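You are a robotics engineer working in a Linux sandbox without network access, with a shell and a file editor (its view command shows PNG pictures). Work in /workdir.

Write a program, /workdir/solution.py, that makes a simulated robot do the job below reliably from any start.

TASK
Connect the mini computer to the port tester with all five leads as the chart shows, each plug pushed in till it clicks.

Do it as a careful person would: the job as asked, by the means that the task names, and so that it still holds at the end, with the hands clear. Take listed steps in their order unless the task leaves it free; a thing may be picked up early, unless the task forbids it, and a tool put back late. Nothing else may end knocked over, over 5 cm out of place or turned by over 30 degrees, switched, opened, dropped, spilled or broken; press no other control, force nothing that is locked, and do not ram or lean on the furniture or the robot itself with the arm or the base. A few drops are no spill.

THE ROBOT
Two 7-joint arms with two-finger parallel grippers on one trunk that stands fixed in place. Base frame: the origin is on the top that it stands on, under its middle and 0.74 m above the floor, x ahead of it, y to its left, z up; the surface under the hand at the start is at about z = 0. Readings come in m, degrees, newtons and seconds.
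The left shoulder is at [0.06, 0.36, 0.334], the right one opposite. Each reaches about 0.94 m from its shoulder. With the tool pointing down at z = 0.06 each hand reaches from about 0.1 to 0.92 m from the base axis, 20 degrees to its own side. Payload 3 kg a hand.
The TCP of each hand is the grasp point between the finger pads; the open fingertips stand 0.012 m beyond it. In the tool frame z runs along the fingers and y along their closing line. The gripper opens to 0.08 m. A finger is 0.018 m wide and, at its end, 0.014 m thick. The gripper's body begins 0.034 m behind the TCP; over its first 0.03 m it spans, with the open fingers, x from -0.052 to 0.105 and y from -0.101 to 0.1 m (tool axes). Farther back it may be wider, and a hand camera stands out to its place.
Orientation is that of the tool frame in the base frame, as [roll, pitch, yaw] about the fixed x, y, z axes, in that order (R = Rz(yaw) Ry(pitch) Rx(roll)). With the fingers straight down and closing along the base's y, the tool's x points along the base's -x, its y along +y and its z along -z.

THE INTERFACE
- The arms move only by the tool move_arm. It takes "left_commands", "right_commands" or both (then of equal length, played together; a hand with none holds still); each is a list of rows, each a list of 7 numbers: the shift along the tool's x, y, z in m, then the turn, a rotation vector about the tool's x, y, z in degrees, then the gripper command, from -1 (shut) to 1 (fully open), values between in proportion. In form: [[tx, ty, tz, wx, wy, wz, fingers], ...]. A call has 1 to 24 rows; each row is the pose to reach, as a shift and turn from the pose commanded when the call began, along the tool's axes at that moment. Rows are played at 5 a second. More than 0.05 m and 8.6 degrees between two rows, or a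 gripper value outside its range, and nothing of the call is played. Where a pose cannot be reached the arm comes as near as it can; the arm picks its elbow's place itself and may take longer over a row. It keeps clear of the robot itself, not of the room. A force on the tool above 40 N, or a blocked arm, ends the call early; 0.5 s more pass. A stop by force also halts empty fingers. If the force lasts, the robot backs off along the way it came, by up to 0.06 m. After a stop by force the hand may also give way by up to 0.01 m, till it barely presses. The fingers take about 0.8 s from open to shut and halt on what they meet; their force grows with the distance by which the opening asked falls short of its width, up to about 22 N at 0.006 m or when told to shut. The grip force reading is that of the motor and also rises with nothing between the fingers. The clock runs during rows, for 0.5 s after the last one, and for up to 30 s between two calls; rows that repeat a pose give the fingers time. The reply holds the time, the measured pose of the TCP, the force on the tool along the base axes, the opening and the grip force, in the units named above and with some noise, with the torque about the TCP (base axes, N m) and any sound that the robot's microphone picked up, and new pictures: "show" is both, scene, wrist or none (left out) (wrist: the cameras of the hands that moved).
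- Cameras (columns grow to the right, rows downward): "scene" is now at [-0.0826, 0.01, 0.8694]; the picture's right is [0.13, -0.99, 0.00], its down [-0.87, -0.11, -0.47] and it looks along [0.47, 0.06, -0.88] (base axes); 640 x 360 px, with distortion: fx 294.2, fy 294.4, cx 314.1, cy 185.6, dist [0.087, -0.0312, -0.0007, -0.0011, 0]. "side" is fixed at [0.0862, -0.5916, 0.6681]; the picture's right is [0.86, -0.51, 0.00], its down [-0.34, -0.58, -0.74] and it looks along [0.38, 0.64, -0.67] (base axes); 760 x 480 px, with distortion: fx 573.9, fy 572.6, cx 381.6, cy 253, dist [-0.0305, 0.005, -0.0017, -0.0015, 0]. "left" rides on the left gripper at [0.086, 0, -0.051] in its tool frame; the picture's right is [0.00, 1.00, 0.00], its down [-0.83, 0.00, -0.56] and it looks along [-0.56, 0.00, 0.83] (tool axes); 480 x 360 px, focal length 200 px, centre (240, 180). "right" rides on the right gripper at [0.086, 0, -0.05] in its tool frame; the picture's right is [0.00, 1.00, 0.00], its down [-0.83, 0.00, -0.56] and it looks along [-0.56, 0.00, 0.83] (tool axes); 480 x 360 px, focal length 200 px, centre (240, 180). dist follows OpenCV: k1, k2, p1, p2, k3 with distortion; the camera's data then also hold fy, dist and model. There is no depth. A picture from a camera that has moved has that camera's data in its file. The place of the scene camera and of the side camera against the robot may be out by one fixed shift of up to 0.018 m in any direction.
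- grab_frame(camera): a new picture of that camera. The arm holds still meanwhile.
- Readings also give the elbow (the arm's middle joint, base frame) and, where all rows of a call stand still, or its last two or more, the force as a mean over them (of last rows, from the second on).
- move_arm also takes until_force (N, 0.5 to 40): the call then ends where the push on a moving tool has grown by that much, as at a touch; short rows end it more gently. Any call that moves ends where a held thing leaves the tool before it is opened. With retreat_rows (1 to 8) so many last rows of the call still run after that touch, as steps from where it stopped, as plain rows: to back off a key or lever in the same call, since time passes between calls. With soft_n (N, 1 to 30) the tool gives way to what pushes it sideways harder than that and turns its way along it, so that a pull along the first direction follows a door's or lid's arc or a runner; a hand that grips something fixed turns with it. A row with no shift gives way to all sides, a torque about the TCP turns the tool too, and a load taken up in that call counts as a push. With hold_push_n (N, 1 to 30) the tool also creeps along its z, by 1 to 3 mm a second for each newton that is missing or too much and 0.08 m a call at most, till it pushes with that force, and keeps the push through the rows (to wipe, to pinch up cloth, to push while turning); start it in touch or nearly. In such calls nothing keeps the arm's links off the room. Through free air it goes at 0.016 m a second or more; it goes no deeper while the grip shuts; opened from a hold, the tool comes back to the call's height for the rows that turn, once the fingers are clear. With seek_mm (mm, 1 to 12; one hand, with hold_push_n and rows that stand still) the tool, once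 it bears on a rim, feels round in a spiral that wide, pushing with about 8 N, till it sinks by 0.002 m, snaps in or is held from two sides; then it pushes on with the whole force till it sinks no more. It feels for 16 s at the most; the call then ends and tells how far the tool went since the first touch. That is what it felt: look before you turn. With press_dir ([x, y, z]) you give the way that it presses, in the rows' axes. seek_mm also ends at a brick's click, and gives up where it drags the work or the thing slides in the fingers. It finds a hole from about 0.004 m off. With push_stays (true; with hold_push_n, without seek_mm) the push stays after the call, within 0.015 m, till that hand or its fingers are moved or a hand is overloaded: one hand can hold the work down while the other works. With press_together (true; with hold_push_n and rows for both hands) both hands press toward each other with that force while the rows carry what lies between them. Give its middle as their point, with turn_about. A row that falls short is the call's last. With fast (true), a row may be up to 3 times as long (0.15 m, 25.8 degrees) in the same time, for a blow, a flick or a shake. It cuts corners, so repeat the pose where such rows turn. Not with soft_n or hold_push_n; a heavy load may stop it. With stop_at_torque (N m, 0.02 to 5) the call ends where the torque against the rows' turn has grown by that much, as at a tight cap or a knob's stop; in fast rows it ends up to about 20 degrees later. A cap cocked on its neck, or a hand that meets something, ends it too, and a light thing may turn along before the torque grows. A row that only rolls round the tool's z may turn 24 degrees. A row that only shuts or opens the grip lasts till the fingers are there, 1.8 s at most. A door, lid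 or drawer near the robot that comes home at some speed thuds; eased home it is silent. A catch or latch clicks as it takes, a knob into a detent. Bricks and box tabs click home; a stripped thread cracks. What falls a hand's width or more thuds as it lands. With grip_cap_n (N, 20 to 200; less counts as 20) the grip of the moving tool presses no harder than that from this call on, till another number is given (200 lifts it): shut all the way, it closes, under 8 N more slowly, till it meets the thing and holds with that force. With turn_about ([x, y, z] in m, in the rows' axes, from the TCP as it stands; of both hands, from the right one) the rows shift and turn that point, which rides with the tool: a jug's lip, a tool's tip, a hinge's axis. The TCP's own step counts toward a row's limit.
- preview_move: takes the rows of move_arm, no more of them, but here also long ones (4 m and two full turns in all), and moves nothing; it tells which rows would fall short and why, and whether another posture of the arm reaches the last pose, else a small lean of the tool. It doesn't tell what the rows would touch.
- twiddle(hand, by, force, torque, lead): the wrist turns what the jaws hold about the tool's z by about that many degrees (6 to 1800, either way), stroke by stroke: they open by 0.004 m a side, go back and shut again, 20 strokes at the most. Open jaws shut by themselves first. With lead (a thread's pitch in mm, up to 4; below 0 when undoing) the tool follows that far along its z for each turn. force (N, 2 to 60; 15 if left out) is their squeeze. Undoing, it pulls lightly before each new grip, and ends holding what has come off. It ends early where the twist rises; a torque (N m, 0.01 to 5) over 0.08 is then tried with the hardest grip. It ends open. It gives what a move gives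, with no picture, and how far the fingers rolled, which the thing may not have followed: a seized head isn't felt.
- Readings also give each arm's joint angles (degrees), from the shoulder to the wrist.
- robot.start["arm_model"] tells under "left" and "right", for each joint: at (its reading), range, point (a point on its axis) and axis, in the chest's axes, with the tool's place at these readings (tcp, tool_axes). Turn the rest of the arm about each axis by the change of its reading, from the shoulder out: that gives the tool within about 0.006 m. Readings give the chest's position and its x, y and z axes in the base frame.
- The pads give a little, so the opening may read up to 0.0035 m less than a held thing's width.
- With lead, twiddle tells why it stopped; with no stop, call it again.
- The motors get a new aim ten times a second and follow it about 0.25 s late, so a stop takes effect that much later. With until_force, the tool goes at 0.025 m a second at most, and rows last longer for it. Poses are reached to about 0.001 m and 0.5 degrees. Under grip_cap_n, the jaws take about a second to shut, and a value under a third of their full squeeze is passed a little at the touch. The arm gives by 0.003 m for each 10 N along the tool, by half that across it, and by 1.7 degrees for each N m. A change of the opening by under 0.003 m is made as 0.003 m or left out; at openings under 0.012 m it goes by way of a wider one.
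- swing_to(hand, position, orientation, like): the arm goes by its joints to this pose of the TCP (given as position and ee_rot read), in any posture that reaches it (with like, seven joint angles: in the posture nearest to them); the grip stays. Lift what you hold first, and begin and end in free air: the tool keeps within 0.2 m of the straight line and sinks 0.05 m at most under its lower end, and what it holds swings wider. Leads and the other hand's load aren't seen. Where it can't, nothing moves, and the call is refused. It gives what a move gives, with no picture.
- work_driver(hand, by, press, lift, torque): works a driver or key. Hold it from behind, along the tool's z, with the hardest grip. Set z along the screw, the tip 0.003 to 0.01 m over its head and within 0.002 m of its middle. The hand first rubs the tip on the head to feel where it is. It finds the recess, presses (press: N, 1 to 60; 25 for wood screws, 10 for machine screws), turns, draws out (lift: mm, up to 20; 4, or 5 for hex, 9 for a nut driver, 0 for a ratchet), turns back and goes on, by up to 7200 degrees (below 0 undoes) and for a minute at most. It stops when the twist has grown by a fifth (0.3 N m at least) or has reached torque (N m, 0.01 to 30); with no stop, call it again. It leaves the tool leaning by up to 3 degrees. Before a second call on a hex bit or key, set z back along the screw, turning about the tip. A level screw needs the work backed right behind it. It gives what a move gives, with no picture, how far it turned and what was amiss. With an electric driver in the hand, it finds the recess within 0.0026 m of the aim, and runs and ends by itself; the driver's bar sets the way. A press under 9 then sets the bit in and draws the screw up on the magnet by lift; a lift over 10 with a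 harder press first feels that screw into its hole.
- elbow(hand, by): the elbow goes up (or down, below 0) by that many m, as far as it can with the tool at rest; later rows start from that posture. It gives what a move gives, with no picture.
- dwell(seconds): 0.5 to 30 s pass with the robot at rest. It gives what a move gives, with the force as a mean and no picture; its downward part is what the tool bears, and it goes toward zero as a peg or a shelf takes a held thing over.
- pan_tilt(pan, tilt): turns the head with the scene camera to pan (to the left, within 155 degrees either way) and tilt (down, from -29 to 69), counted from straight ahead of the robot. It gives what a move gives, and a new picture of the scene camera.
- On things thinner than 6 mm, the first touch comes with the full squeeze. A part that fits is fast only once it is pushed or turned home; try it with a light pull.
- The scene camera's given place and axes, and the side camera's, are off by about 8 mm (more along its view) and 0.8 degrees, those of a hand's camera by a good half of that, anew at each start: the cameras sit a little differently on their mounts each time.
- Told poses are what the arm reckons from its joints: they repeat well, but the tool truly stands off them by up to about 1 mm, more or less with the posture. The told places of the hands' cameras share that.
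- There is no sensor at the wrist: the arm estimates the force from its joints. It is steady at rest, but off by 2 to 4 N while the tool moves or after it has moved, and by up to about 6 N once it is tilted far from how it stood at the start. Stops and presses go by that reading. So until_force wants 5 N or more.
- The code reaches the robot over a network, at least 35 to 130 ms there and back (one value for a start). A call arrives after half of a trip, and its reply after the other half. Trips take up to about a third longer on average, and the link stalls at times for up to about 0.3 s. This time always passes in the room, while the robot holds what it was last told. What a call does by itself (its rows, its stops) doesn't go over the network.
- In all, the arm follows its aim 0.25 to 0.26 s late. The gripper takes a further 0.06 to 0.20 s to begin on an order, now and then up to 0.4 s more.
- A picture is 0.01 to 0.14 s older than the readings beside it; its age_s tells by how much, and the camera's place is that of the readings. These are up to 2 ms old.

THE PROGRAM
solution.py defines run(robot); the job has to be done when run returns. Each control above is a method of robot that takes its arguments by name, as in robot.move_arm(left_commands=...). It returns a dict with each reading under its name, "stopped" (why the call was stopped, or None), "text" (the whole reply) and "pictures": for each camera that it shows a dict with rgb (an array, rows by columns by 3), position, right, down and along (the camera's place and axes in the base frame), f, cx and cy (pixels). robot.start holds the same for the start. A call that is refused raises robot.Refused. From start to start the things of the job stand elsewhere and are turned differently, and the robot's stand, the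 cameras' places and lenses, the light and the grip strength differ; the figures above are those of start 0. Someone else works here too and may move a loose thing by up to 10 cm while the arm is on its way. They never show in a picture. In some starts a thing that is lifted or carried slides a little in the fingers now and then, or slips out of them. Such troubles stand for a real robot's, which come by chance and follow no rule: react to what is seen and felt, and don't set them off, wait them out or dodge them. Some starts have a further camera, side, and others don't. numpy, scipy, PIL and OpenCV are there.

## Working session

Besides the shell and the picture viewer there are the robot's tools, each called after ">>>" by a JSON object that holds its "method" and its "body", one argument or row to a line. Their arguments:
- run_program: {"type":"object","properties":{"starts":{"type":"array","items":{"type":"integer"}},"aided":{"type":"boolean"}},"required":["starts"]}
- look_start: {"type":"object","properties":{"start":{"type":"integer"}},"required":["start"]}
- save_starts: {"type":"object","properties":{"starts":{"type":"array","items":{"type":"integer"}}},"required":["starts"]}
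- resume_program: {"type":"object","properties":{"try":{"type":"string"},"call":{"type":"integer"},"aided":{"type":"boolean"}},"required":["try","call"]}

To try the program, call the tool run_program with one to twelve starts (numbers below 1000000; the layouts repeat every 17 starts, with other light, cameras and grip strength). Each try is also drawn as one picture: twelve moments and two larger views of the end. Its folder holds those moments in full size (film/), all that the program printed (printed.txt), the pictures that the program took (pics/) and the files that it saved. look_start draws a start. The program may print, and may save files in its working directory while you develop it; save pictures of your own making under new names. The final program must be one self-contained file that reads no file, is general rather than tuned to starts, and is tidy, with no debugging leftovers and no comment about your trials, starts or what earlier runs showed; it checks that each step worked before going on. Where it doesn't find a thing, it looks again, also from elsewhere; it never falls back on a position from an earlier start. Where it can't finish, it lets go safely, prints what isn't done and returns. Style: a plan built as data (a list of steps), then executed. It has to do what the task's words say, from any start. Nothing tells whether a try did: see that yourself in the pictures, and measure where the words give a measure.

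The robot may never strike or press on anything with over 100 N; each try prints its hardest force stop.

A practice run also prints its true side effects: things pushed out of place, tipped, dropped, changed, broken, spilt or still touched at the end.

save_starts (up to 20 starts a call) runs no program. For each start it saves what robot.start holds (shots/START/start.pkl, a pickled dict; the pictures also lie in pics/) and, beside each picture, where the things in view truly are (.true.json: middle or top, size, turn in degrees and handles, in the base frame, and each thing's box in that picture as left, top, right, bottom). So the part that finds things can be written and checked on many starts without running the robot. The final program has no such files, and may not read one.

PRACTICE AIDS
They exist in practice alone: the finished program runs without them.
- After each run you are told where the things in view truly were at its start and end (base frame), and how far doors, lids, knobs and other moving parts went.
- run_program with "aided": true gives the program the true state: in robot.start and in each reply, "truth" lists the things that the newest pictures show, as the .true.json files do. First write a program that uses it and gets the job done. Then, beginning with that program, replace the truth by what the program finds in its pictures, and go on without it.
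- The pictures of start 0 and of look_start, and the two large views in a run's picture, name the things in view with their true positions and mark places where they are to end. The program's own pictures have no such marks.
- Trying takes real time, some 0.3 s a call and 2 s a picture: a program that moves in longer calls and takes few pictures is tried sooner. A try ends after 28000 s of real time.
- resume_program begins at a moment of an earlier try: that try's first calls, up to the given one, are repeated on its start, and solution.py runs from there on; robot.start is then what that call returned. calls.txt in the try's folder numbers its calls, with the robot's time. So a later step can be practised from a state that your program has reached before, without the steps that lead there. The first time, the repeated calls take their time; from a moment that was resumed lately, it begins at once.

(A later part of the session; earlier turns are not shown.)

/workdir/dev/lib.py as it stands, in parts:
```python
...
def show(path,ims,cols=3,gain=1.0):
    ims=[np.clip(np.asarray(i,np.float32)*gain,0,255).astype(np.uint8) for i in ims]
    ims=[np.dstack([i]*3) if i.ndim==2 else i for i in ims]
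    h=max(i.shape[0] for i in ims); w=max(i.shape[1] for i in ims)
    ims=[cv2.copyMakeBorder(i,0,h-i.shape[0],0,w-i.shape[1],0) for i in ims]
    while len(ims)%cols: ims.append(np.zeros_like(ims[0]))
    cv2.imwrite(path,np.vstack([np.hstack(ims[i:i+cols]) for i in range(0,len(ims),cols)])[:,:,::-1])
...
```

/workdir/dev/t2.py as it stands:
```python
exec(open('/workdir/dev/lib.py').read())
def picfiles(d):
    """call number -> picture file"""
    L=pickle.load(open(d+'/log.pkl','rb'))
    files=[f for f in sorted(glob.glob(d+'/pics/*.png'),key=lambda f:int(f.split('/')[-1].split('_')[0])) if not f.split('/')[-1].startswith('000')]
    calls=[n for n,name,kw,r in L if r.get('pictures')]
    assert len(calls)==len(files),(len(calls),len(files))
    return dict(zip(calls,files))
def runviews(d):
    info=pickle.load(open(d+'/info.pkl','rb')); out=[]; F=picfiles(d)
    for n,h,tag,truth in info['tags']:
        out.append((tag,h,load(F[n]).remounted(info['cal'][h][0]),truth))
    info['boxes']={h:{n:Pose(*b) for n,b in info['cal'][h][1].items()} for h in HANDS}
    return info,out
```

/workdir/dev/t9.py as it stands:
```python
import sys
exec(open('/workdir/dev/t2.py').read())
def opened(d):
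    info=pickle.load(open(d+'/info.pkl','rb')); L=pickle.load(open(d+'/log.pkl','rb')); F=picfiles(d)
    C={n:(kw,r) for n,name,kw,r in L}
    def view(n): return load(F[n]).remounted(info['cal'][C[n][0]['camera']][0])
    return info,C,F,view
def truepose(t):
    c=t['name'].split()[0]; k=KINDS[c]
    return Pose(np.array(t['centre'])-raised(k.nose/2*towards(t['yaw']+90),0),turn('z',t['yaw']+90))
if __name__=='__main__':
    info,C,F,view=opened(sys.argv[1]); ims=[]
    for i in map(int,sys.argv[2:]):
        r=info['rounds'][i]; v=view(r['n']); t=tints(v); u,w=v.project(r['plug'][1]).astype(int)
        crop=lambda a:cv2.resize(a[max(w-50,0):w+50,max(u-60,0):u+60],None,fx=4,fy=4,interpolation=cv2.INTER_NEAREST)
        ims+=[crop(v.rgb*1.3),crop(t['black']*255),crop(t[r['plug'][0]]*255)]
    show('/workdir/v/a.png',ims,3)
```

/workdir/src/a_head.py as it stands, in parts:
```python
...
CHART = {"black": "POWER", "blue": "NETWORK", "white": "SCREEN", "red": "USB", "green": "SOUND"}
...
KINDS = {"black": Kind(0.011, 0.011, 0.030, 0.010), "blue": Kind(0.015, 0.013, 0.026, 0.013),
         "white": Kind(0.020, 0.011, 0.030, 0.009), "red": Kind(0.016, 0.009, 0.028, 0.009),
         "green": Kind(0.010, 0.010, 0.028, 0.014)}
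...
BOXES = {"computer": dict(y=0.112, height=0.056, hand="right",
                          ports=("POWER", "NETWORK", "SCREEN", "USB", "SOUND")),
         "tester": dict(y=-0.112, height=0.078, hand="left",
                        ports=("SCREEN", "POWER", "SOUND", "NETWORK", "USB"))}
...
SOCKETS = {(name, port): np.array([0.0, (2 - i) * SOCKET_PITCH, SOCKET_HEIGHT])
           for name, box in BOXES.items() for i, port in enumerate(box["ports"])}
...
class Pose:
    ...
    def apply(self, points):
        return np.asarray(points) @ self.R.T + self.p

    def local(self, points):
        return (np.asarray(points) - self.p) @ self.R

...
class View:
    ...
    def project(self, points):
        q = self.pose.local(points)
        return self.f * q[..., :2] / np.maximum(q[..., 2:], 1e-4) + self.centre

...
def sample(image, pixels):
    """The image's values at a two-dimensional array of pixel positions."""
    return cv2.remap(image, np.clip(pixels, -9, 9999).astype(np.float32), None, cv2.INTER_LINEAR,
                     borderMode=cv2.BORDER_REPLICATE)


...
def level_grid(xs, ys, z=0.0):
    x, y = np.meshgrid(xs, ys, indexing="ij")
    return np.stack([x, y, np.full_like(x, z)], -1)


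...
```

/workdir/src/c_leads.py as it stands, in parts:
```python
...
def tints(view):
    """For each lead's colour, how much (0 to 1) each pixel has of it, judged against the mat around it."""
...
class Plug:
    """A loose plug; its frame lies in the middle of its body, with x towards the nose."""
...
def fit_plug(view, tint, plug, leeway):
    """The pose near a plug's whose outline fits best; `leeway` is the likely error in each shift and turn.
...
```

View /workdir/v/a.png

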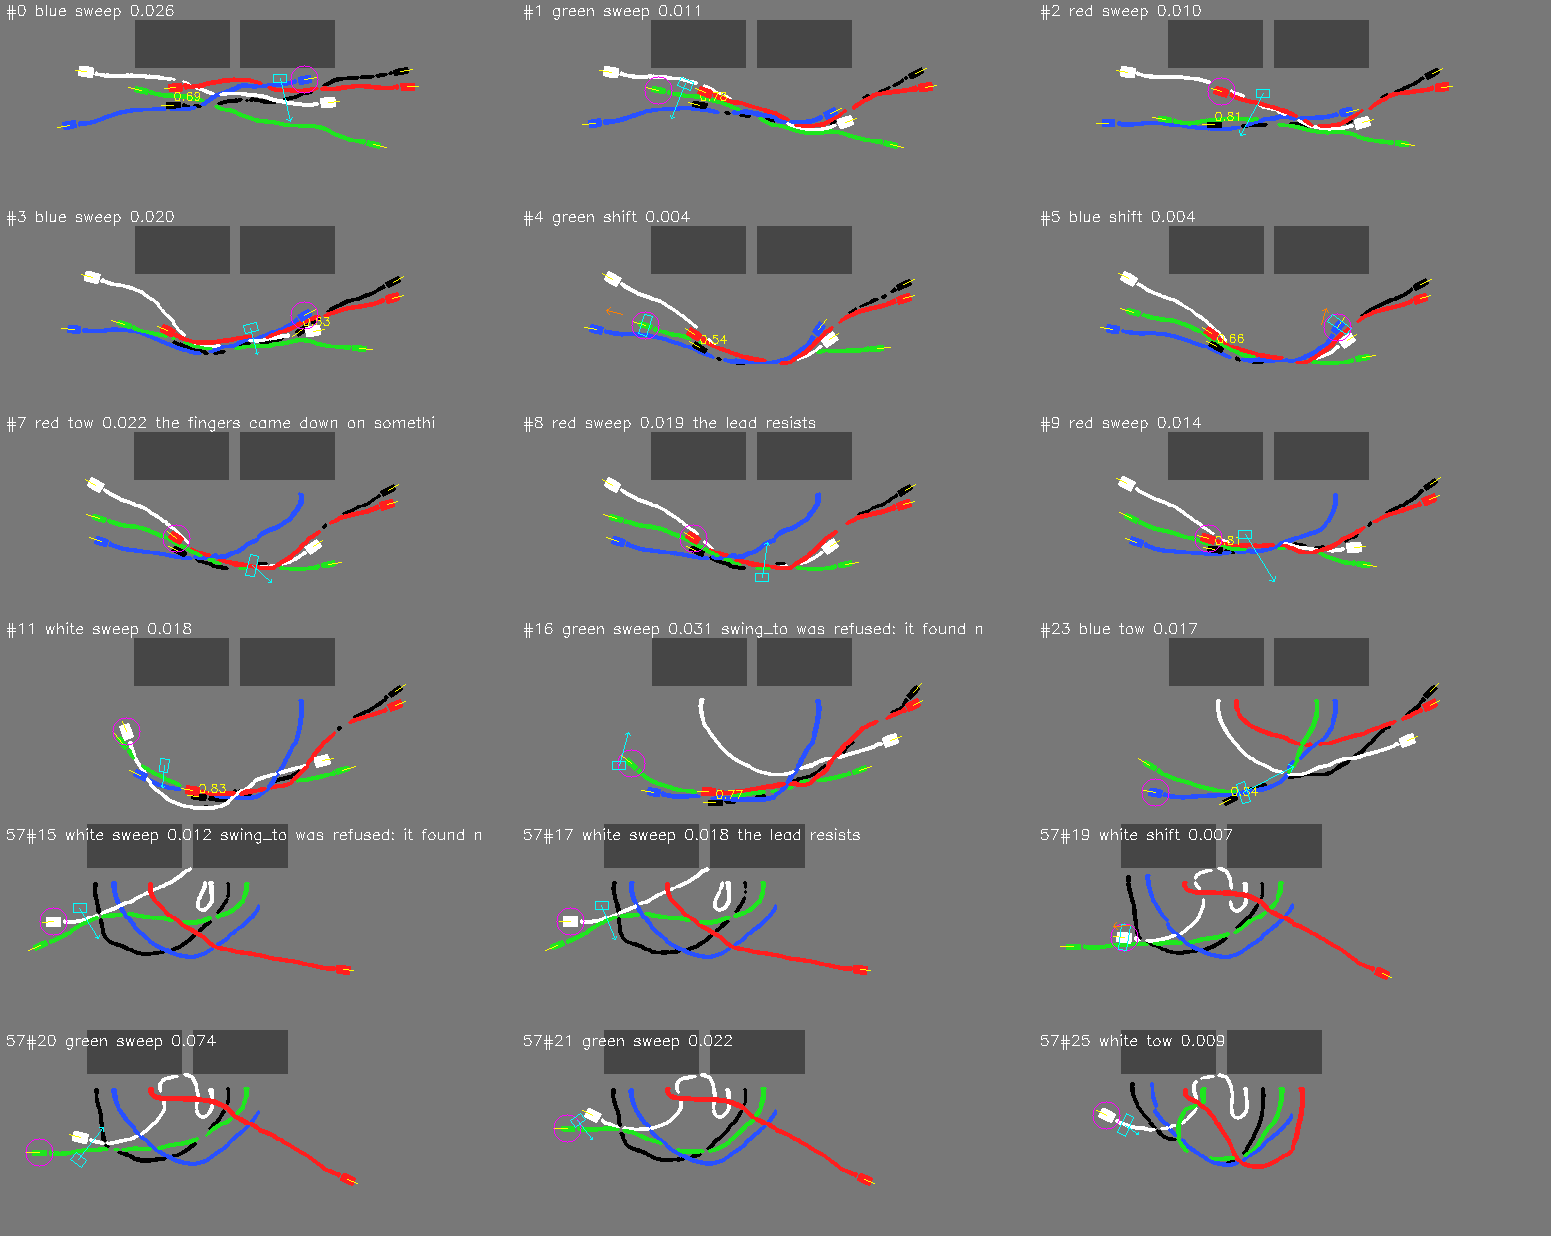

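```bash
cd /workdir; cat >> src/c_leads.py <<'E'


def seated_plug(boxes, colour, name):
    return Plug(colour, boxes[name] @ Pose(SOCKETS[name, CHART[colour]] - [KINDS[colour].body / 2, 0, 0], np.eye(3)))


def judge_seat(view, tinted, plug):
    """How much of a plug shows where it would sit in its socket (up to 1), and how far it seems to stand out."""
    pose = fit_plug(view, tinted[plug.colour], plug, [0.004, 0.001, 0, 0, 0, 0.05])
    kind = plug.kind
    top = level_grid(np.linspace(-0.4, 0.1, 9) * kind.body, np.linspace(-0.35, 0.35, 7) * kind.width, 0.4 * kind.height)
    shares = {colour: sample(tint, view.project(pose.apply(top))) for colour, tint in tinted.items()}
    bare = 1 - np.max(list(shares.values()), 0)
    return shares[plug.colour].sum() / (shares[plug.colour].sum() + bare.sum() + 1), -plug.pose.local(pose.p)[0]
E
cat > dev/t15.py <<'E'
import sys
__name__='x'
exec(open('/workdir/dev/t9.py').read())
ims=[]
for d in sys.argv[1:]:
    info,C,F,view=opened(d); ns=sorted(F)[-4:]
    for k in (0,1):
        out=[]
        for n,name in zip(ns[k::2],BOXES):
            h=C[n][0]['camera']; boxes={m:Pose(*b) for m,b in info['cal'][h][1].items()}; v=view(n); t=tints(v)
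            for c in KINDS:
                p=seated_plug(boxes,c,name); a,o=judge_seat(v,t,p)
                out.append('%s %.2f %+.1f'%(c[:3],a,o*1000))
            if k==0 and name=='tester': ims+=[v.rgb[60:260,60:420],t['white'][60:260,60:420]*255,t['black'][60:260,60:420]*255]
        print(d[-2:],k,' | '.join(out))
show('/workdir/v/a.png',ims,3)
E
python dev/t15.py runs/009_start{51,53,54,55,57,58,65}
```

```text
51 0 bla 0.60 +1.0 | blu 0.98 -1.2 | whi 0.98 +4.2 | red 0.98 -1.2 | gre 0.98 -0.6 | bla 0.54 -0.0 | blu 0.98 -1.6 | whi 0.98 -0.8 | red 0.98 -2.0 | gre 0.98 -0.8
51 1 bla 0.56 +0.0 | blu 0.98 -1.4 | whi 0.98 +4.2 | red 0.98 -1.4 | gre 0.98 -1.2 | bla 0.30 -0.6 | blu 0.98 -1.8 | whi 0.98 -1.0 | red 0.98 -1.8 | gre 0.98 -0.8
53 0 bla 0.72 -0.0 | blu 0.98 -1.4 | whi 0.98 -2.0 | red 0.98 -1.6 | gre 0.98 -0.4 | bla 0.55 -0.4 | blu 0.98 -1.0 | whi 0.80 -1.2 | red 0.98 -0.8 | gre 0.98 +0.2
53 1 bla 0.67 -1.6 | blu 0.98 -1.2 | whi 0.98 +4.0 | red 0.98 -1.4 | gre 0.98 -0.8 | bla 0.51 -0.8 | blu 0.98 -1.4 | whi 0.98 -1.6 | red 0.98 -1.2 | gre 0.98 -0.4
54 0 bla 0.78 +0.2 | blu 0.98 -2.0 | whi 0.98 +4.8 | red 0.98 -1.8 | gre 0.98 -1.2 | bla 0.79 +0.6 | blu 0.98 -1.4 | whi 0.98 -1.0 | red 0.98 -1.4 | gre 0.98 -1.0
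54 1 bla 0.79 +0.4 | blu 0.98 -1.8 | whi 0.98 +4.8 | red 0.98 -2.0 | gre 0.98 -1.2 | bla 0.74 +1.6 | blu 0.98 -1.2 | whi 0.98 -0.8 | red 0.98 -1.6 | gre 0.98 -0.8
55 0 bla 0.73 -0.6 | blu 0.98 -0.8 | whi 0.98 +4.2 | red 0.98 -0.8 | gre 0.97 -0.4 | bla 0.47 -0.0 | blu 0.98 -1.4 | whi 0.97 -1.0 | red 0.98 -1.4 | gre 0.98 -1.2
55 1 bla 0.74 -0.2 | blu 0.98 -0.8 | whi 0.98 -1.8 | red 0.98 -1.0 | gre 0.98 -0.6 | bla 0.48 -0.2 | blu 0.98 -1.6 | whi 0.98 -1.4 | red 0.98 -1.6 | gre 0.98 -0.6
57 0 bla 0.62 +0.6 | blu 0.98 -1.0 | whi 0.98 +4.6 | red 0.98 -1.2 | gre 0.98 -1.0 | bla 0.34 -0.2 | blu 0.98 -1.6 | whi 0.98 -1.4 | red 0.98 -1.6 | gre 0.98 -0.6
57 1 bla 0.62 -0.4 | blu 0.98 -1.0 | whi 0.98 +4.4 | red 0.98 -1.6 | gre 0.98 -0.8 | bla 0.17 -0.4 | blu 0.98 -1.6 | whi 0.98 -1.2 | red 0.98 -1.4 | gre 0.98 -0.2
58 0 bla 0.60 +2.4 | blu 0.98 -0.8 | whi 0.98 +5.0 | red 0.98 +1.2 | gre 0.98 -0.6 | bla 0.70 +0.0 | blu 0.98 -1.6 | whi 0.98 -1.2 | red 0.81 +6.8 | gre 0.98 -0.4
58 1 bla 0.58 -0.0 | blu 0.98 -1.2 | whi 0.98 +4.6 | red 0.98 +0.8 | gre 0.98 -1.2 | bla 0.45 -0.4 | blu 0.98 -1.8 | whi 0.98 -1.6 | red 0.85 +7.2 | gre 0.98 -0.8
65 0 bla 0.71 -0.8 | blu 0.98 -1.2 | whi 0.98 +4.4 | red 0.98 -1.6 | gre 0.98 -1.2 | bla 0.58 -0.0 | blu 0.98 -1.0 | whi 0.98 -1.2 | red 0.98 -0.6 | gre 0.98 -2.4
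65 1 bla 0.57 -0.0 | blu 0.98 -0.8 | whi 0.98 +4.6 | red 0.98 -1.6 | gre 0.98 -1.2 | bla 0.28 -0.4 | blu 0.98 -0.8 | whi 0.98 -0.8 | red 0.98 -0.4 | gre 0.98 -2.2
```

View /workdir/v/a.png

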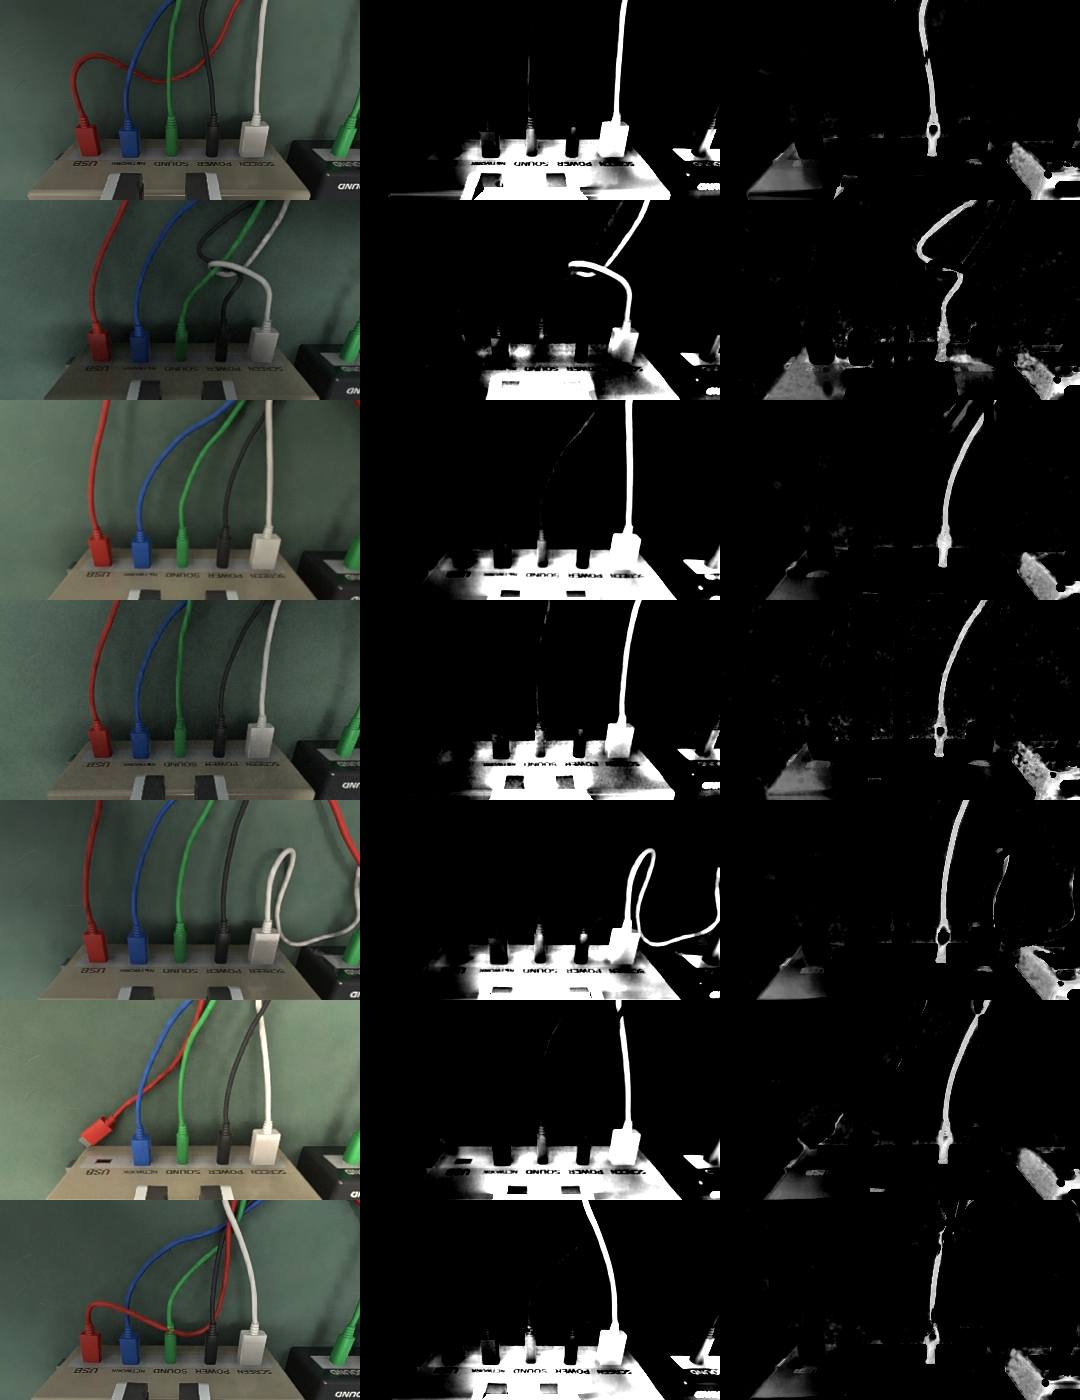

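```bash
cd /workdir && wc -l src/*.py dev/*.py && cat src/a_head.py src/b_panel.py
```

```text
   164 src/a_head.py
    98 src/b_panel.py
   225 src/c_leads.py
    58 src/d_room.py
   155 src/e_arm.py
   256 src/f_plan.py
   247 src/g_job.py
    87 dev/ba0.py
    39 dev/base.py
     5 dev/crop.py
    28 dev/dry.py
     9 dev/lay.py
     8 dev/lg.py
    14 dev/lib.py
    12 dev/mos.py
     8 dev/rd.py
    26 dev/st.py
    13 dev/t1.py
    10 dev/t10.py
    27 dev/t11.py
    32 dev/t12.py
    33 dev/t13.py
    16 dev/t14.py
    16 dev/t15.py
    14 dev/t2.py
    28 dev/t3.py
    39 dev/t4.py
    11 dev/t5.py
    27 dev/t6.py
     9 dev/t7.py
    30 dev/t8.py
    17 dev/t9.py
    11 dev/tr.py
    18 dev/util.py
    24 dev/watch.py
    65 dev/x_hook.py
    45 dev/x_main.py
    55 dev/x_slide.py
  1979 total
"""Connect the mini computer to the port tester with the five leads.

Each hand camera is first calibrated on the ten sockets.  The mat is then surveyed from
above, a short plan (a list of steps) is made for the plug that lies best, and the plan is
executed with a check after every step.  This repeats until all ten plugs have clicked in.
"""
from collections import defaultdict, namedtuple
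from contextlib import suppress
from dataclasses import dataclass
from itertools import product

import cv2
import numpy as np
from scipy.optimize import least_squares
from scipy.spatial.transform import Rotation

# ---------------------------------------------------------------- the things of the job

HANDS = ("left", "right")
SIDE = {"left": 1, "right": -1}
OTHER = {"left": "right", "right": "left"}

CHART = {"black": "POWER", "blue": "NETWORK", "white": "SCREEN", "red": "USB", "green": "SOUND"}
HOLE_SIZE = {"POWER": (0.0066, None), "NETWORK": (0.0132, 0.0094), "SCREEN": (0.0152, 0.0059),
             "USB": (0.0135, 0.0059), "SOUND": (0.0046, None)}

Kind = namedtuple("Kind", "width height body nose")
KINDS = {"black": Kind(0.011, 0.011, 0.030, 0.010), "blue": Kind(0.015, 0.013, 0.026, 0.013),
         "white": Kind(0.020, 0.011, 0.030, 0.009), "red": Kind(0.016, 0.009, 0.028, 0.009),
         "green": Kind(0.010, 0.010, 0.028, 0.014)}

# A box's frame: origin on the mat under the middle of its front, x into the box, y to the left.
BOXES = {"computer": dict(y=0.112, height=0.056, hand="right",
                          ports=("POWER", "NETWORK", "SCREEN", "USB", "SOUND")),
         "tester": dict(y=-0.112, height=0.078, hand="left",
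                        ports=("SCREEN", "POWER", "SOUND", "NETWORK", "USB"))}
BOX_WIDTH, BOX_DEPTH = 0.2, 0.11
SOCKET_PITCH, SOCKET_HEIGHT = 0.036, 0.030
SOCKETS = {(name, port): np.array([0.0, (2 - i) * SOCKET_PITCH, SOCKET_HEIGHT])
           for name, box in BOXES.items() for i, port in enumerate(box["ports"])}

UP = np.array([0.0, 0.0, 1.0])


class Setback(Exception):
    """A step did not work; the hand lets go and the work is planned anew."""


# ---------------------------------------------------------------- geometry

def turn(axis, degrees):
    """The matrix of a turn about the x, y or z axis, or a stack of them for an array of angles."""
    return Rotation.from_rotvec(np.multiply.outer(degrees, np.eye(3)["xyz".index(axis)]), degrees=True).as_matrix()


def angle_between(a, b):
    return np.degrees(Rotation.from_matrix(a.T @ b).magnitude())


def wrap(degrees):
    return (degrees + 180.0) % 360.0 - 180.0


def flat(points):
    """Places on the mat are complex numbers x + iy."""
    return points[..., 0] + 1j * points[..., 1]


def raised(places, z):
    return np.stack(np.broadcast_arrays(np.real(places), np.imag(places), z), -1)


def towards(heading):
    return np.exp(1j * np.radians(heading))


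def tool_down(heading=0.0, lean=0.0):
    """Tool axes with the fingers down and the camera facing `heading`; `lean` tips the fingers that way."""
    return turn("z", heading) @ turn("y", -lean) @ np.diag([-1.0, 1.0, -1.0])


@dataclass
class Pose:
    p: np.ndarray
    R: np.ndarray

    def __post_init__(self):
        self.p = np.array(self.p, float)

    def __matmul__(self, other):
        return Pose(self.p + self.R @ other.p, self.R @ other.R)

    def inverse(self):
        return Pose(-self.R.T @ self.p, self.R.T)

    def apply(self, points):
        return np.asarray(points) @ self.R.T + self.p

    def local(self, points):
        return (np.asarray(points) - self.p) @ self.R

    def shifted(self, by):
        return Pose(self.p + by, self.R)

    def nudged(self, x):
        """This pose moved by a small shift x[:3] and turn x[3:6] in its own axes."""
        return self @ Pose(x[:3], Rotation.from_rotvec(x[3:6]).as_matrix())

    @property
    def heading(self):
        return np.degrees(np.arctan2(self.R[1, 0], self.R[0, 0]))


@dataclass
class View:
    """A picture of a hand camera with the camera's pose (x right, y down, z along the view)."""
    rgb: np.ndarray
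    pose: Pose
    f: float
    centre: np.ndarray

    @classmethod
    def of(cls, picture):
        u, _, vt = np.linalg.svd(np.stack([picture["right"], picture["down"], picture["along"]], 1))
        return cls(np.asarray(picture["rgb"], np.float32), Pose(picture["position"], u @ vt),
                   picture["f"], np.array([picture["cx"], picture["cy"]]) - 0.5)

    def remounted(self, mount):
        return View(self.rgb, self.pose.nudged(mount), self.f, self.centre)

    def project(self, points):
        q = self.pose.local(points)
        return self.f * q[..., :2] / np.maximum(q[..., 2:], 1e-4) + self.centre

    def on_level(self, pixels, z):
        """Where the rays through these pixels meet the height z."""
        q = (np.asarray(pixels, float) - self.centre) / self.f
        rays = np.concatenate([q, np.ones_like(q[..., :1])], -1) @ self.pose.R.T
        return self.pose.p + rays * ((z - self.pose.p[2]) / np.minimum(rays[..., 2:], -1e-4))

    def inside(self, pixels, border=2):
        h, w = self.rgb.shape[:2]
        u, v = pixels[..., 0], pixels[..., 1]
        return (u > border) & (u < w - 1 - border) & (v > border) & (v < h - 1 - border)


def sample(image, pixels):
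    """The image's values at a two-dimensional array of pixel positions."""
    return cv2.remap(image, np.clip(pixels, -9, 9999).astype(np.float32), None, cv2.INTER_LINEAR,
                     borderMode=cv2.BORDER_REPLICATE)


def face_grid(ys, zs):
    y, z = np.meshgrid(ys, zs)
    return np.stack([np.zeros_like(y), y, z], -1)


def level_grid(xs, ys, z=0.0):
    x, y = np.meshgrid(xs, ys, indexing="ij")
    return np.stack([x, y, np.full_like(x, z)], -1)


def corners(low, high):
    return np.array(list(product(*zip(low, high))))

# ---------------------------------------------------------------- finding the boxes and their sockets

def panel_of(boxes):
    """The frame midway between the two boxes' frames."""
    return Pose(np.mean([box.p for box in boxes.values()], 0), boxes["computer"].R)


def hole_shape(port, y, z):
    width, height = HOLE_SIZE[port]
    if height is None:
        return np.hypot(y, z) < width / 2
    return (abs(y) < width / 2) & (abs(z) < height / 2)


def face_pattern(points):
    """The brightness to expect on the front faces: dark case, beige case, pale strips, black holes."""
    y, z = points[..., 1], points[..., 2]
    pattern = np.full(y.shape, 0.3, np.float32)
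    for name, box in BOXES.items():
        pattern[abs(y - box["y"]) < BOX_WIDTH / 2] = 0.1 if name == "computer" else 0.65
        pattern[(abs(y - box["y"]) < 0.09) & (abs(z - SOCKET_HEIGHT) < 0.0095)] = 0.8
    for (name, port), place in SOCKETS.items():
        pattern[hole_shape(port, y - BOXES[name]["y"] - place[1], z - place[2])] = 0.1
    return pattern


def search_boxes(view):
    """The boxes' frames that best explain a view of both their fronts, and how well (up to 1)."""
    cell = 0.002
    half = BOXES["computer"]["y"] + BOX_WIDTH / 2
    fine = face_pattern(face_grid(np.arange(-half, half, cell / 4), np.arange(0.004, 0.048, cell / 4)))
    pattern = cv2.resize(cv2.GaussianBlur(fine, (0, 0), 3), None, fx=0.25, fy=0.25, interpolation=cv2.INTER_AREA)
    grey = np.sqrt(view.rgb.mean(2))
    ys, zs = np.arange(-0.5, 0.5, cell), np.arange(-0.01, 0.062, cell)
    grid = face_grid(ys, zs)

    def match(x, heading):
        frame = Pose([x, view.pose.p[1], 0.0], turn("z", heading))
        face = sample(grey, view.project(frame.apply(grid)))
        _, score, _, (col, row) = cv2.minMaxLoc(cv2.matchTemplate(face, pattern, cv2.TM_CCOEFF_NORMED))
        offset = [0.0, ys[col] + half - 0.375 * cell, zs[row] - 0.004 - 0.375 * cell]
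        return score, x, heading, Pose(frame.apply(offset), frame.R)

    first = lambda found: found[0]
    start = view.pose.p[0]
    _, x, heading, _ = max((match(x, a) for x in np.arange(start + 0.08, start + 0.42, 0.008)
                            for a in range(-20, 21, 2)), key=first)
    score, _, _, frame = max((match(x + dx, heading + da) for dx in np.arange(-0.008, 0.0081, 0.002)
                              for da in np.arange(-1.5, 1.6, 0.5)), key=first)
    return {name: Pose(frame.apply([0.0, box["y"], 0.0]), frame.R) for name, box in BOXES.items()}, score


def find_hole(view, grey, box, socket, reach):
    """The pixel of an empty socket's middle if it is seen within `reach` of where it should be."""
    cell = 0.0003
    place = SOCKETS[socket]
    ys, zs = np.arange(-44, 45) * cell, np.arange(-26, 27) * cell
    pad = int(reach / cell)
    grid = face_grid(np.arange(-44 - pad, 45 + pad) * cell, np.arange(-26 - pad, 27 + pad) * cell)
    pixels = view.project(box.apply(place + grid))
    if not view.inside(pixels[pad:-pad, pad:-pad]).all():
        return None
    pixel_size = view.pose.local(box.apply(place))[2] / view.f
    shape = hole_shape(socket[1], *np.meshgrid(ys, zs)).astype(np.float32)
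    pattern = -cv2.GaussianBlur(shape, (0, 0), 0.9 * pixel_size / cell)
    scores = cv2.matchTemplate(sample(grey, pixels), pattern, cv2.TM_CCOEFF_NORMED)
    _, score, _, (col, row) = cv2.minMaxLoc(scores)
    if score < 0.8 or not (0 < col < 2 * pad and 0 < row < 2 * pad):
        return None
    peak = lambda a, b, c: 0.5 * (a - c) / min(a - 2 * b + c, -1e-9)
    dy = (col - pad + peak(*scores[row, col - 1:col + 2])) * cell
    dz = (row - pad + peak(*scores[row - 1:row + 2, col])) * cell
    return view.project(box.apply(place + [0.0, dy, dz]))


def find_holes(view, boxes, reach, sockets=SOCKETS):
    grey = view.rgb.mean(2)
    found = {socket: find_hole(view, grey, boxes[socket[0]], socket, reach) for socket in sockets}
    return {socket: pixel for socket, pixel in found.items() if pixel is not None}


def calibrate(sightings, boxes, mount):
    """Fit the camera's place on its mount and the boxes' frames to (view, holes) pairs from one hand."""
    def frames(x):
        return {name: Pose([x[i], x[i + 1], x[6]], turn("z", np.degrees(x[i + 2]))) for name, i in zip(BOXES, (7, 10))}

    def misfit(x):
        now = frames(x)
        errors = [(view.remounted(x[:6]).project([now[s[0]].apply(SOCKETS[s]) for s in holes])
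                   - list(holes.values())).ravel() for view, holes in sightings if holes]
        apart = now["computer"].local(now["tester"].p)[:2] - [0.0, BOXES["tester"]["y"] - BOXES["computer"]["y"]]
        slack = np.r_[x[:7] / [0.005, 0.005, 0.009, 0.01, 0.01, 0.01, 0.001], apart / 0.002, (x[9] - x[12]) / 0.01]
        return np.concatenate(errors + [0.3 * slack])

    guess = np.concatenate([mount, [0.0]] + [np.r_[box.p[:2], np.radians(box.heading)] for box in boxes.values()])
    fit = least_squares(misfit, guess, loss="soft_l1", f_scale=0.4, x_scale=0.001)
    return frames(fit.x), fit.x[:6], np.median(abs(fit.fun))
```

```bash
cd /workdir && cat src/c_leads.py
```

```text
# ---------------------------------------------------------------- finding the leads

FINGER_ROW = 228
MAT_NEAR, MAT_HALF_WIDTH = 0.09, 0.58
CELL, CABLE_THICKNESS = 0.001, 0.004
ARM_FEET = [([-0.1, side * 0.36 - 0.09, 0.0], [0.135, side * 0.36 + 0.09, 0.14]) for side in (1, -1)]
DOUBTFUL_SCORE, SURE_SCORE = 0.4, 0.75


def disc(radius):
    return (np.hypot(*np.mgrid[-radius:radius + 1, -radius:radius + 1]) < radius + 0.5).astype(np.uint8)


def tints(view):
    """For each lead's colour, how much (0 to 1) each pixel has of it, judged against the mat around it."""
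    rgb = view.rgb + 4
    smooth = np.log(cv2.GaussianBlur(rgb, (0, 0), 1.0))
    hue = smooth[..., ::2] - smooth[..., 1:2]
    greenish = hue[(hue.max(-1) < -0.03) & (hue.min(-1) > -0.4)]
    hue -= np.median(greenish, 0) if len(greenish) else 0.0
    bare = cv2.erode((np.linalg.norm(hue, axis=-1) < 0.08).astype(np.float32), np.ones((3, 3)))
    weighted = np.dstack([rgb * bare[..., None], bare])
    spread = cv2.GaussianBlur(weighted, (0, 0), 7) + 0.01 * cv2.blur(weighted, (101, 101)) + 1e-9
    r, g, b = np.moveaxis(cv2.GaussianBlur(rgb, (0, 0), 0.6) * spread[..., 3:] / spread[..., :3], -1, 0)
    share = {"red": (r - 1.25 * np.maximum(g, b) + 0.2) / 1.1, "blue": (b - 1.15 * np.maximum(r, g) + 0.1) / 0.65,
             "green": (g - np.maximum(r, b) - 0.03) / 0.36, "white": (np.minimum(np.minimum(r, g), b) - 1.15) / 0.7}
    share = {colour: np.clip(value, 0, 1) for colour, value in share.items()}
    other = np.clip(3 * np.max(list(share.values()), 0), 0, 1)
    fringe = cv2.dilate(other, disc(2)) * np.clip((np.maximum(np.maximum(r, g), b) - 0.62) / 0.15, 0, 1)
    greyness = np.clip(hue @ np.float32([4.6, 2.9]), 0, 1)
    groove = cv2.morphologyEx(np.minimum(g, 1.1), cv2.MORPH_BLACKHAT, np.ones((7, 7)))
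    darkness = (np.clip((1.3 - g) / 0.3, 0, 1) * np.clip(1.5 * greyness - 0.2, 0, 1)
                + np.clip((groove - 0.08) / 0.16, 0, 1) * np.clip((1 - g) / 0.17, 0, 1) * (0.4 + greyness))
    share["black"] = np.clip(darkness, 0, 1) * (1 - np.maximum(other, fringe))
    return {colour: value.astype(np.float32) for colour, value in share.items()}


@dataclass(eq=False)
class Plug:
    """A loose plug; its frame lies in the middle of its body, with x towards the nose."""
    colour: str
    pose: Pose
    score: float = 0.0

    @property
    def kind(self):
        return KINDS[self.colour]

    @property
    def sure(self):
        return self.score > SURE_SCORE

    @property
    def place(self):
        return flat(self.pose.p)

    @property
    def way(self):
        return towards(self.pose.heading)

    @property
    def points(self):
        """Places that cover its body and nose."""
        kind = self.kind
        body = level_grid(np.linspace(-0.5, 0.5, 9) * kind.body, np.linspace(-0.5, 0.5, 5) * kind.width)
        nose = level_grid(kind.body / 2 + np.linspace(0.3, 1, 3) * kind.nose, np.linspace(-0.3, 0.3, 3) * kind.width)
        return self.place + self.way * np.r_[flat(body).ravel(), flat(nose).ravel()]


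def plug_pattern(kind):
    """Places around a plug and the weight with which its colour there speaks for the plug."""
    half, side, span = kind.body / 2, kind.width / 2, np.linspace
    parts = [(span(0.002 - half, half - 0.002, 9), [0.0015 - side, side - 0.0015], 0.85),
             (span(0.002 - half, half - 0.002, 9), [-side / 3, side / 3], 0.2),
             (span(-half, half, 7), [-side - 0.005, side + 0.005], -0.8),
             (span(half + kind.nose, half + kind.nose + 0.015, 5) + 0.004, span(-0.003, 0.003, 3), -0.6),
             (span(half + 0.004, half + kind.nose, 3), [-side, 0.0, side], -0.2),
             (span(-half - 0.022, -half - 0.004, 6), [-0.001, 0.001], 0.3),
             (span(-half - 0.014, -half - 0.006, 3), [-0.008, 0.008], -0.25)]
    places = [flat(level_grid(xs, ys)).ravel() for xs, ys, _ in parts]
    return np.concatenate(places), np.concatenate([np.full(len(p), part[2] / len(p)) for p, part in zip(places, parts)])


def body_corners(kind):
    half = np.array([kind.body, kind.width, kind.height]) / 2
    return corners(-half, half)


def nose_corners(kind):
    return corners([kind.body / 2, -0.4 * kind.width, -0.4 * kind.height],
                   [kind.body / 2 + kind.nose, 0.4 * kind.width, 0.4 * kind.height])


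def outline_contrast(view, tint, points):
    """How much more of a colour lies just inside than just outside the outline of these points."""
    hull = cv2.convexHull(view.project(points).astype(np.float32))[:, 0]
    edges = np.roll(hull, -1, 0) - hull
    lengths = np.linalg.norm(edges, axis=1) + 1e-6
    outward = np.stack([edges[:, 1], -edges[:, 0]], 1) / lengths[:, None]
    rim = hull[:, None] + edges[:, None] * np.linspace(0.08, 0.92, 9)[:, None]
    across = np.array([-2.6, -1.6, -0.6, 0.6, 1.6, 2.6])
    pixels = rim[:, :, None] + outward[:, None, None] * across[:, None]
    contrast = sample(tint, pixels.reshape(len(hull), -1, 2)).reshape(pixels.shape[:3]) @ -np.sign(across) / 3
    return contrast.mean(1) @ lengths / lengths.sum()


def fit_plug(view, tint, plug, leeway):
    """The pose near a plug's whose outline fits best; `leeway` is the likely error in each shift and turn.

    The shaded sides of a white plug hardly look white, so its top alone may give the outline."""
    body, fits = body_corners(plug.kind), []
    for shape in [body] + [body[body[:, 2] > 0]] * (plug.colour == "white"):
        def merit(x):
            return outline_contrast(view, tint, plug.pose.nudged(x * leeway).apply(shape)) - 0.01 * x @ x

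        x = np.zeros(6)
        for size in (0.8, 0.8, 0.4, 0.4, 0.2, 0.2, 0.1, 0.05):
            for axis in np.eye(6)[np.flatnonzero(leeway)]:
                x = max((x + k * size * axis for k in (0, -1, 1, -2, 2)), key=merit)
        fits.append((merit(x), plug.pose.nudged(x * leeway)))
    return max(fits, key=lambda fit: fit[0])[1]


class Scene:
    """The loose plugs and, for each lead, places on its cable, as seen in some views."""

    def __init__(self, views, boxes, plugged):
        middle = panel_of(boxes).p
        self.origin = np.array([MAT_NEAR, middle[1] - MAT_HALF_WIDTH])
        grid = level_grid(*map(np.arange, self.origin, middle[:2] + [BOX_DEPTH, MAT_HALF_WIDTH], [CELL] * 2), CABLE_THICKNESS)
        maps = {colour: np.zeros(grid.shape[:2], np.float32) for colour in KINDS}
        nearest = np.full(grid.shape[:2], np.inf)
        source, tinted = np.zeros(grid.shape[:2], int), [tints(view) for view in views]
        for index, view in enumerate(views):
            pixels, offset = view.project(grid), grid - view.pose.p
            coarseness = np.linalg.norm(offset, axis=-1) ** 3 / offset[..., 2] ** 2
            better = (sample(self.open_mat(view, boxes, plugged), pixels) > 0.5) & (coarseness < nearest)
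            better &= view.inside(pixels) & (coarseness < 1.5)
            nearest[better], source[better] = coarseness[better], index
            for colour, tint in tinted[index].items():
                maps[colour][better] = sample(tint, pixels)[better]
        self.plugs = [plug for colour in KINDS for plug in
                      self.find_plugs(maps, colour)[:2 - sum(done == colour for done, _ in plugged)]]
        for plug in self.plugs:
            index = source[tuple(np.clip(self.cells(plug.pose.p), 0, np.array(source.shape) - 1))]
            plug.pose = fit_plug(views[index], tinted[index][plug.colour], plug, [0.003, 0.002, 0, 0, 0, 0.06])
            self.erase(maps, plug, views[index])
        self.cables = {colour: self.cable(flat(grid), tint) for colour, tint in maps.items()}

    def cells(self, points):
        return np.round((points[..., :2] - self.origin) / CELL).astype(np.int32)

    @staticmethod
    def open_mat(view, boxes, plugged):
        """The pixels that show neither the robot, nor the boxes, nor a plug in its socket."""
        mask = np.ones(view.rgb.shape[:2], np.float32)
        mask[FINGER_ROW:] = 0
        blocks = [(boxes[name], [-0.002, -0.103, 0], [0.3, 0.103, box["height"] + 0.002]) for name, box in BOXES.items()]
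        blocks += [(box, [0.008, -0.13, 0], [0.3, 0.13, 0.01]) for box in boxes.values()]
        blocks += [(box, [0.13, -0.22, 0], [0.3, 0.22, 0.3]) for box in boxes.values()]
        blocks += [(Pose(np.zeros(3), np.eye(3)), low, high) for low, high in ARM_FEET]
        blocks += [(boxes[name], SOCKETS[name, CHART[colour]] - [0.034, 0.012, 0.008],
                    SOCKETS[name, CHART[colour]] + [0, 0.012, 0.008]) for colour, name in plugged]
        for frame, low, high in blocks:
            points = frame.apply(list(product(*np.linspace(low, high, 8).T)))
            points = points[view.pose.local(points)[:, 2] > 0.01]
            if len(points):
                cv2.fillConvexPoly(mask, cv2.convexHull(view.project(points).round().astype(np.int32)), 0)
        return mask

    def find_plugs(self, maps, colour):
        """The places that look like a plug of this colour, the likeliest first; a black one's nose often shines."""
        kind, found = KINDS[colour], []
        pattern, weights = plug_pattern(kind)
        thick, soft = (cv2.GaussianBlur(maps[colour], (0, 0), blur) for blur in (4, 1))
        shine = cv2.GaussianBlur(maps["white"], (0, 0), 1.5) * (colour == "black")
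        while thick.max() > 0.38 and len(found) < 30:
            row, col = np.unravel_index(thick.argmax(), thick.shape)
            cv2.circle(thick, (int(col), int(row)), 12, 0, -1)
            best = np.r_[self.origin + np.array([row, col]) * CELL, 0.0]
            for shift, angles in ((0.004, np.arange(0, 360, 15)), (0.0016, [-8, -4, 0, 4, 8]), (0.0005, [-2, -1, 0, 1, 2])):
                steps = np.arange(-2, 3) * shift
                tries = best + np.array(list(product(steps, steps, angles)))
                spots = flat(tries)[:, None] + towards(tries[:, 2:]) * np.r_[pattern, kind.body / 2 + kind.nose / 2]
                cells = (np.dstack([spots.imag, spots.real]) - self.origin[::-1]) / CELL
                scores = sample(soft, cells[:, :-1]) @ weights + 0.15 * sample(shine, cells[:, -1:])[:, 0]
                best = tries[scores.argmax()]
            found.append(Plug(colour, Pose([*best[:2], kind.height / 2], turn("z", best[2])), scores.max()))
        plugs = []
        for plug in sorted(found, key=lambda plug: -plug.score):
            if plug.score > DOUBTFUL_SCORE and all(abs(plug.place - other.place) > 0.03 for other in plugs):
                plugs.append(plug)
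        return plugs

    def erase(self, maps, plug, view):
        """Take a plug out of the maps; its shaded sides can look black, and its metal nose white too."""
        body, nose = body_corners(plug.kind), nose_corners(plug.kind)
        for colour, shape, rim in ((plug.colour, np.r_[body, nose], 4), ("black", np.r_[body, nose], 3), ("white", nose, 4)):
            hidden = self.cells(view.on_level(view.project(plug.pose.apply(shape)), CABLE_THICKNESS))
            outline = cv2.convexHull(np.ascontiguousarray(hidden[:, ::-1]))
            cv2.fillConvexPoly(maps[colour], outline, 0)
            cv2.polylines(maps[colour], [outline], True, 0, 2 * rim)

    @staticmethod
    def cable(places, tint):
        """The places that have a colour, without specks and thin shadows."""
        solid = cv2.morphologyEx((tint > 0.3).astype(np.uint8), cv2.MORPH_OPEN, np.ones((3, 3)))
        _, patch, sizes, _ = cv2.connectedComponentsWithStats(solid)
        return places[::2, ::2][((tint > 0.5) & (solid > 0) & (sizes[patch, cv2.CC_STAT_AREA] > 40))[::2, ::2]]


def seated_plug(boxes, colour, name):
    return Plug(colour, boxes[name] @ Pose(SOCKETS[name, CHART[colour]] - [KINDS[colour].body / 2, 0, 0], np.eye(3)))


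def judge_seat(view, tinted, plug):
    """How much of a plug shows where it would sit in its socket (up to 1), and how far it seems to stand out."""
    pose = fit_plug(view, tinted[plug.colour], plug, [0.004, 0.001, 0, 0, 0, 0.05])
    kind = plug.kind
    top = level_grid(np.linspace(-0.4, 0.1, 9) * kind.body, np.linspace(-0.35, 0.35, 7) * kind.width, 0.4 * kind.height)
    shares = {colour: sample(tint, view.project(pose.apply(top))) for colour, tint in tinted.items()}
    bare = 1 - np.max(list(shares.values()), 0)
    return shares[plug.colour].sum() / (shares[plug.colour].sum() + bare.sum() + 1), -plug.pose.local(pose.p)[0]
```

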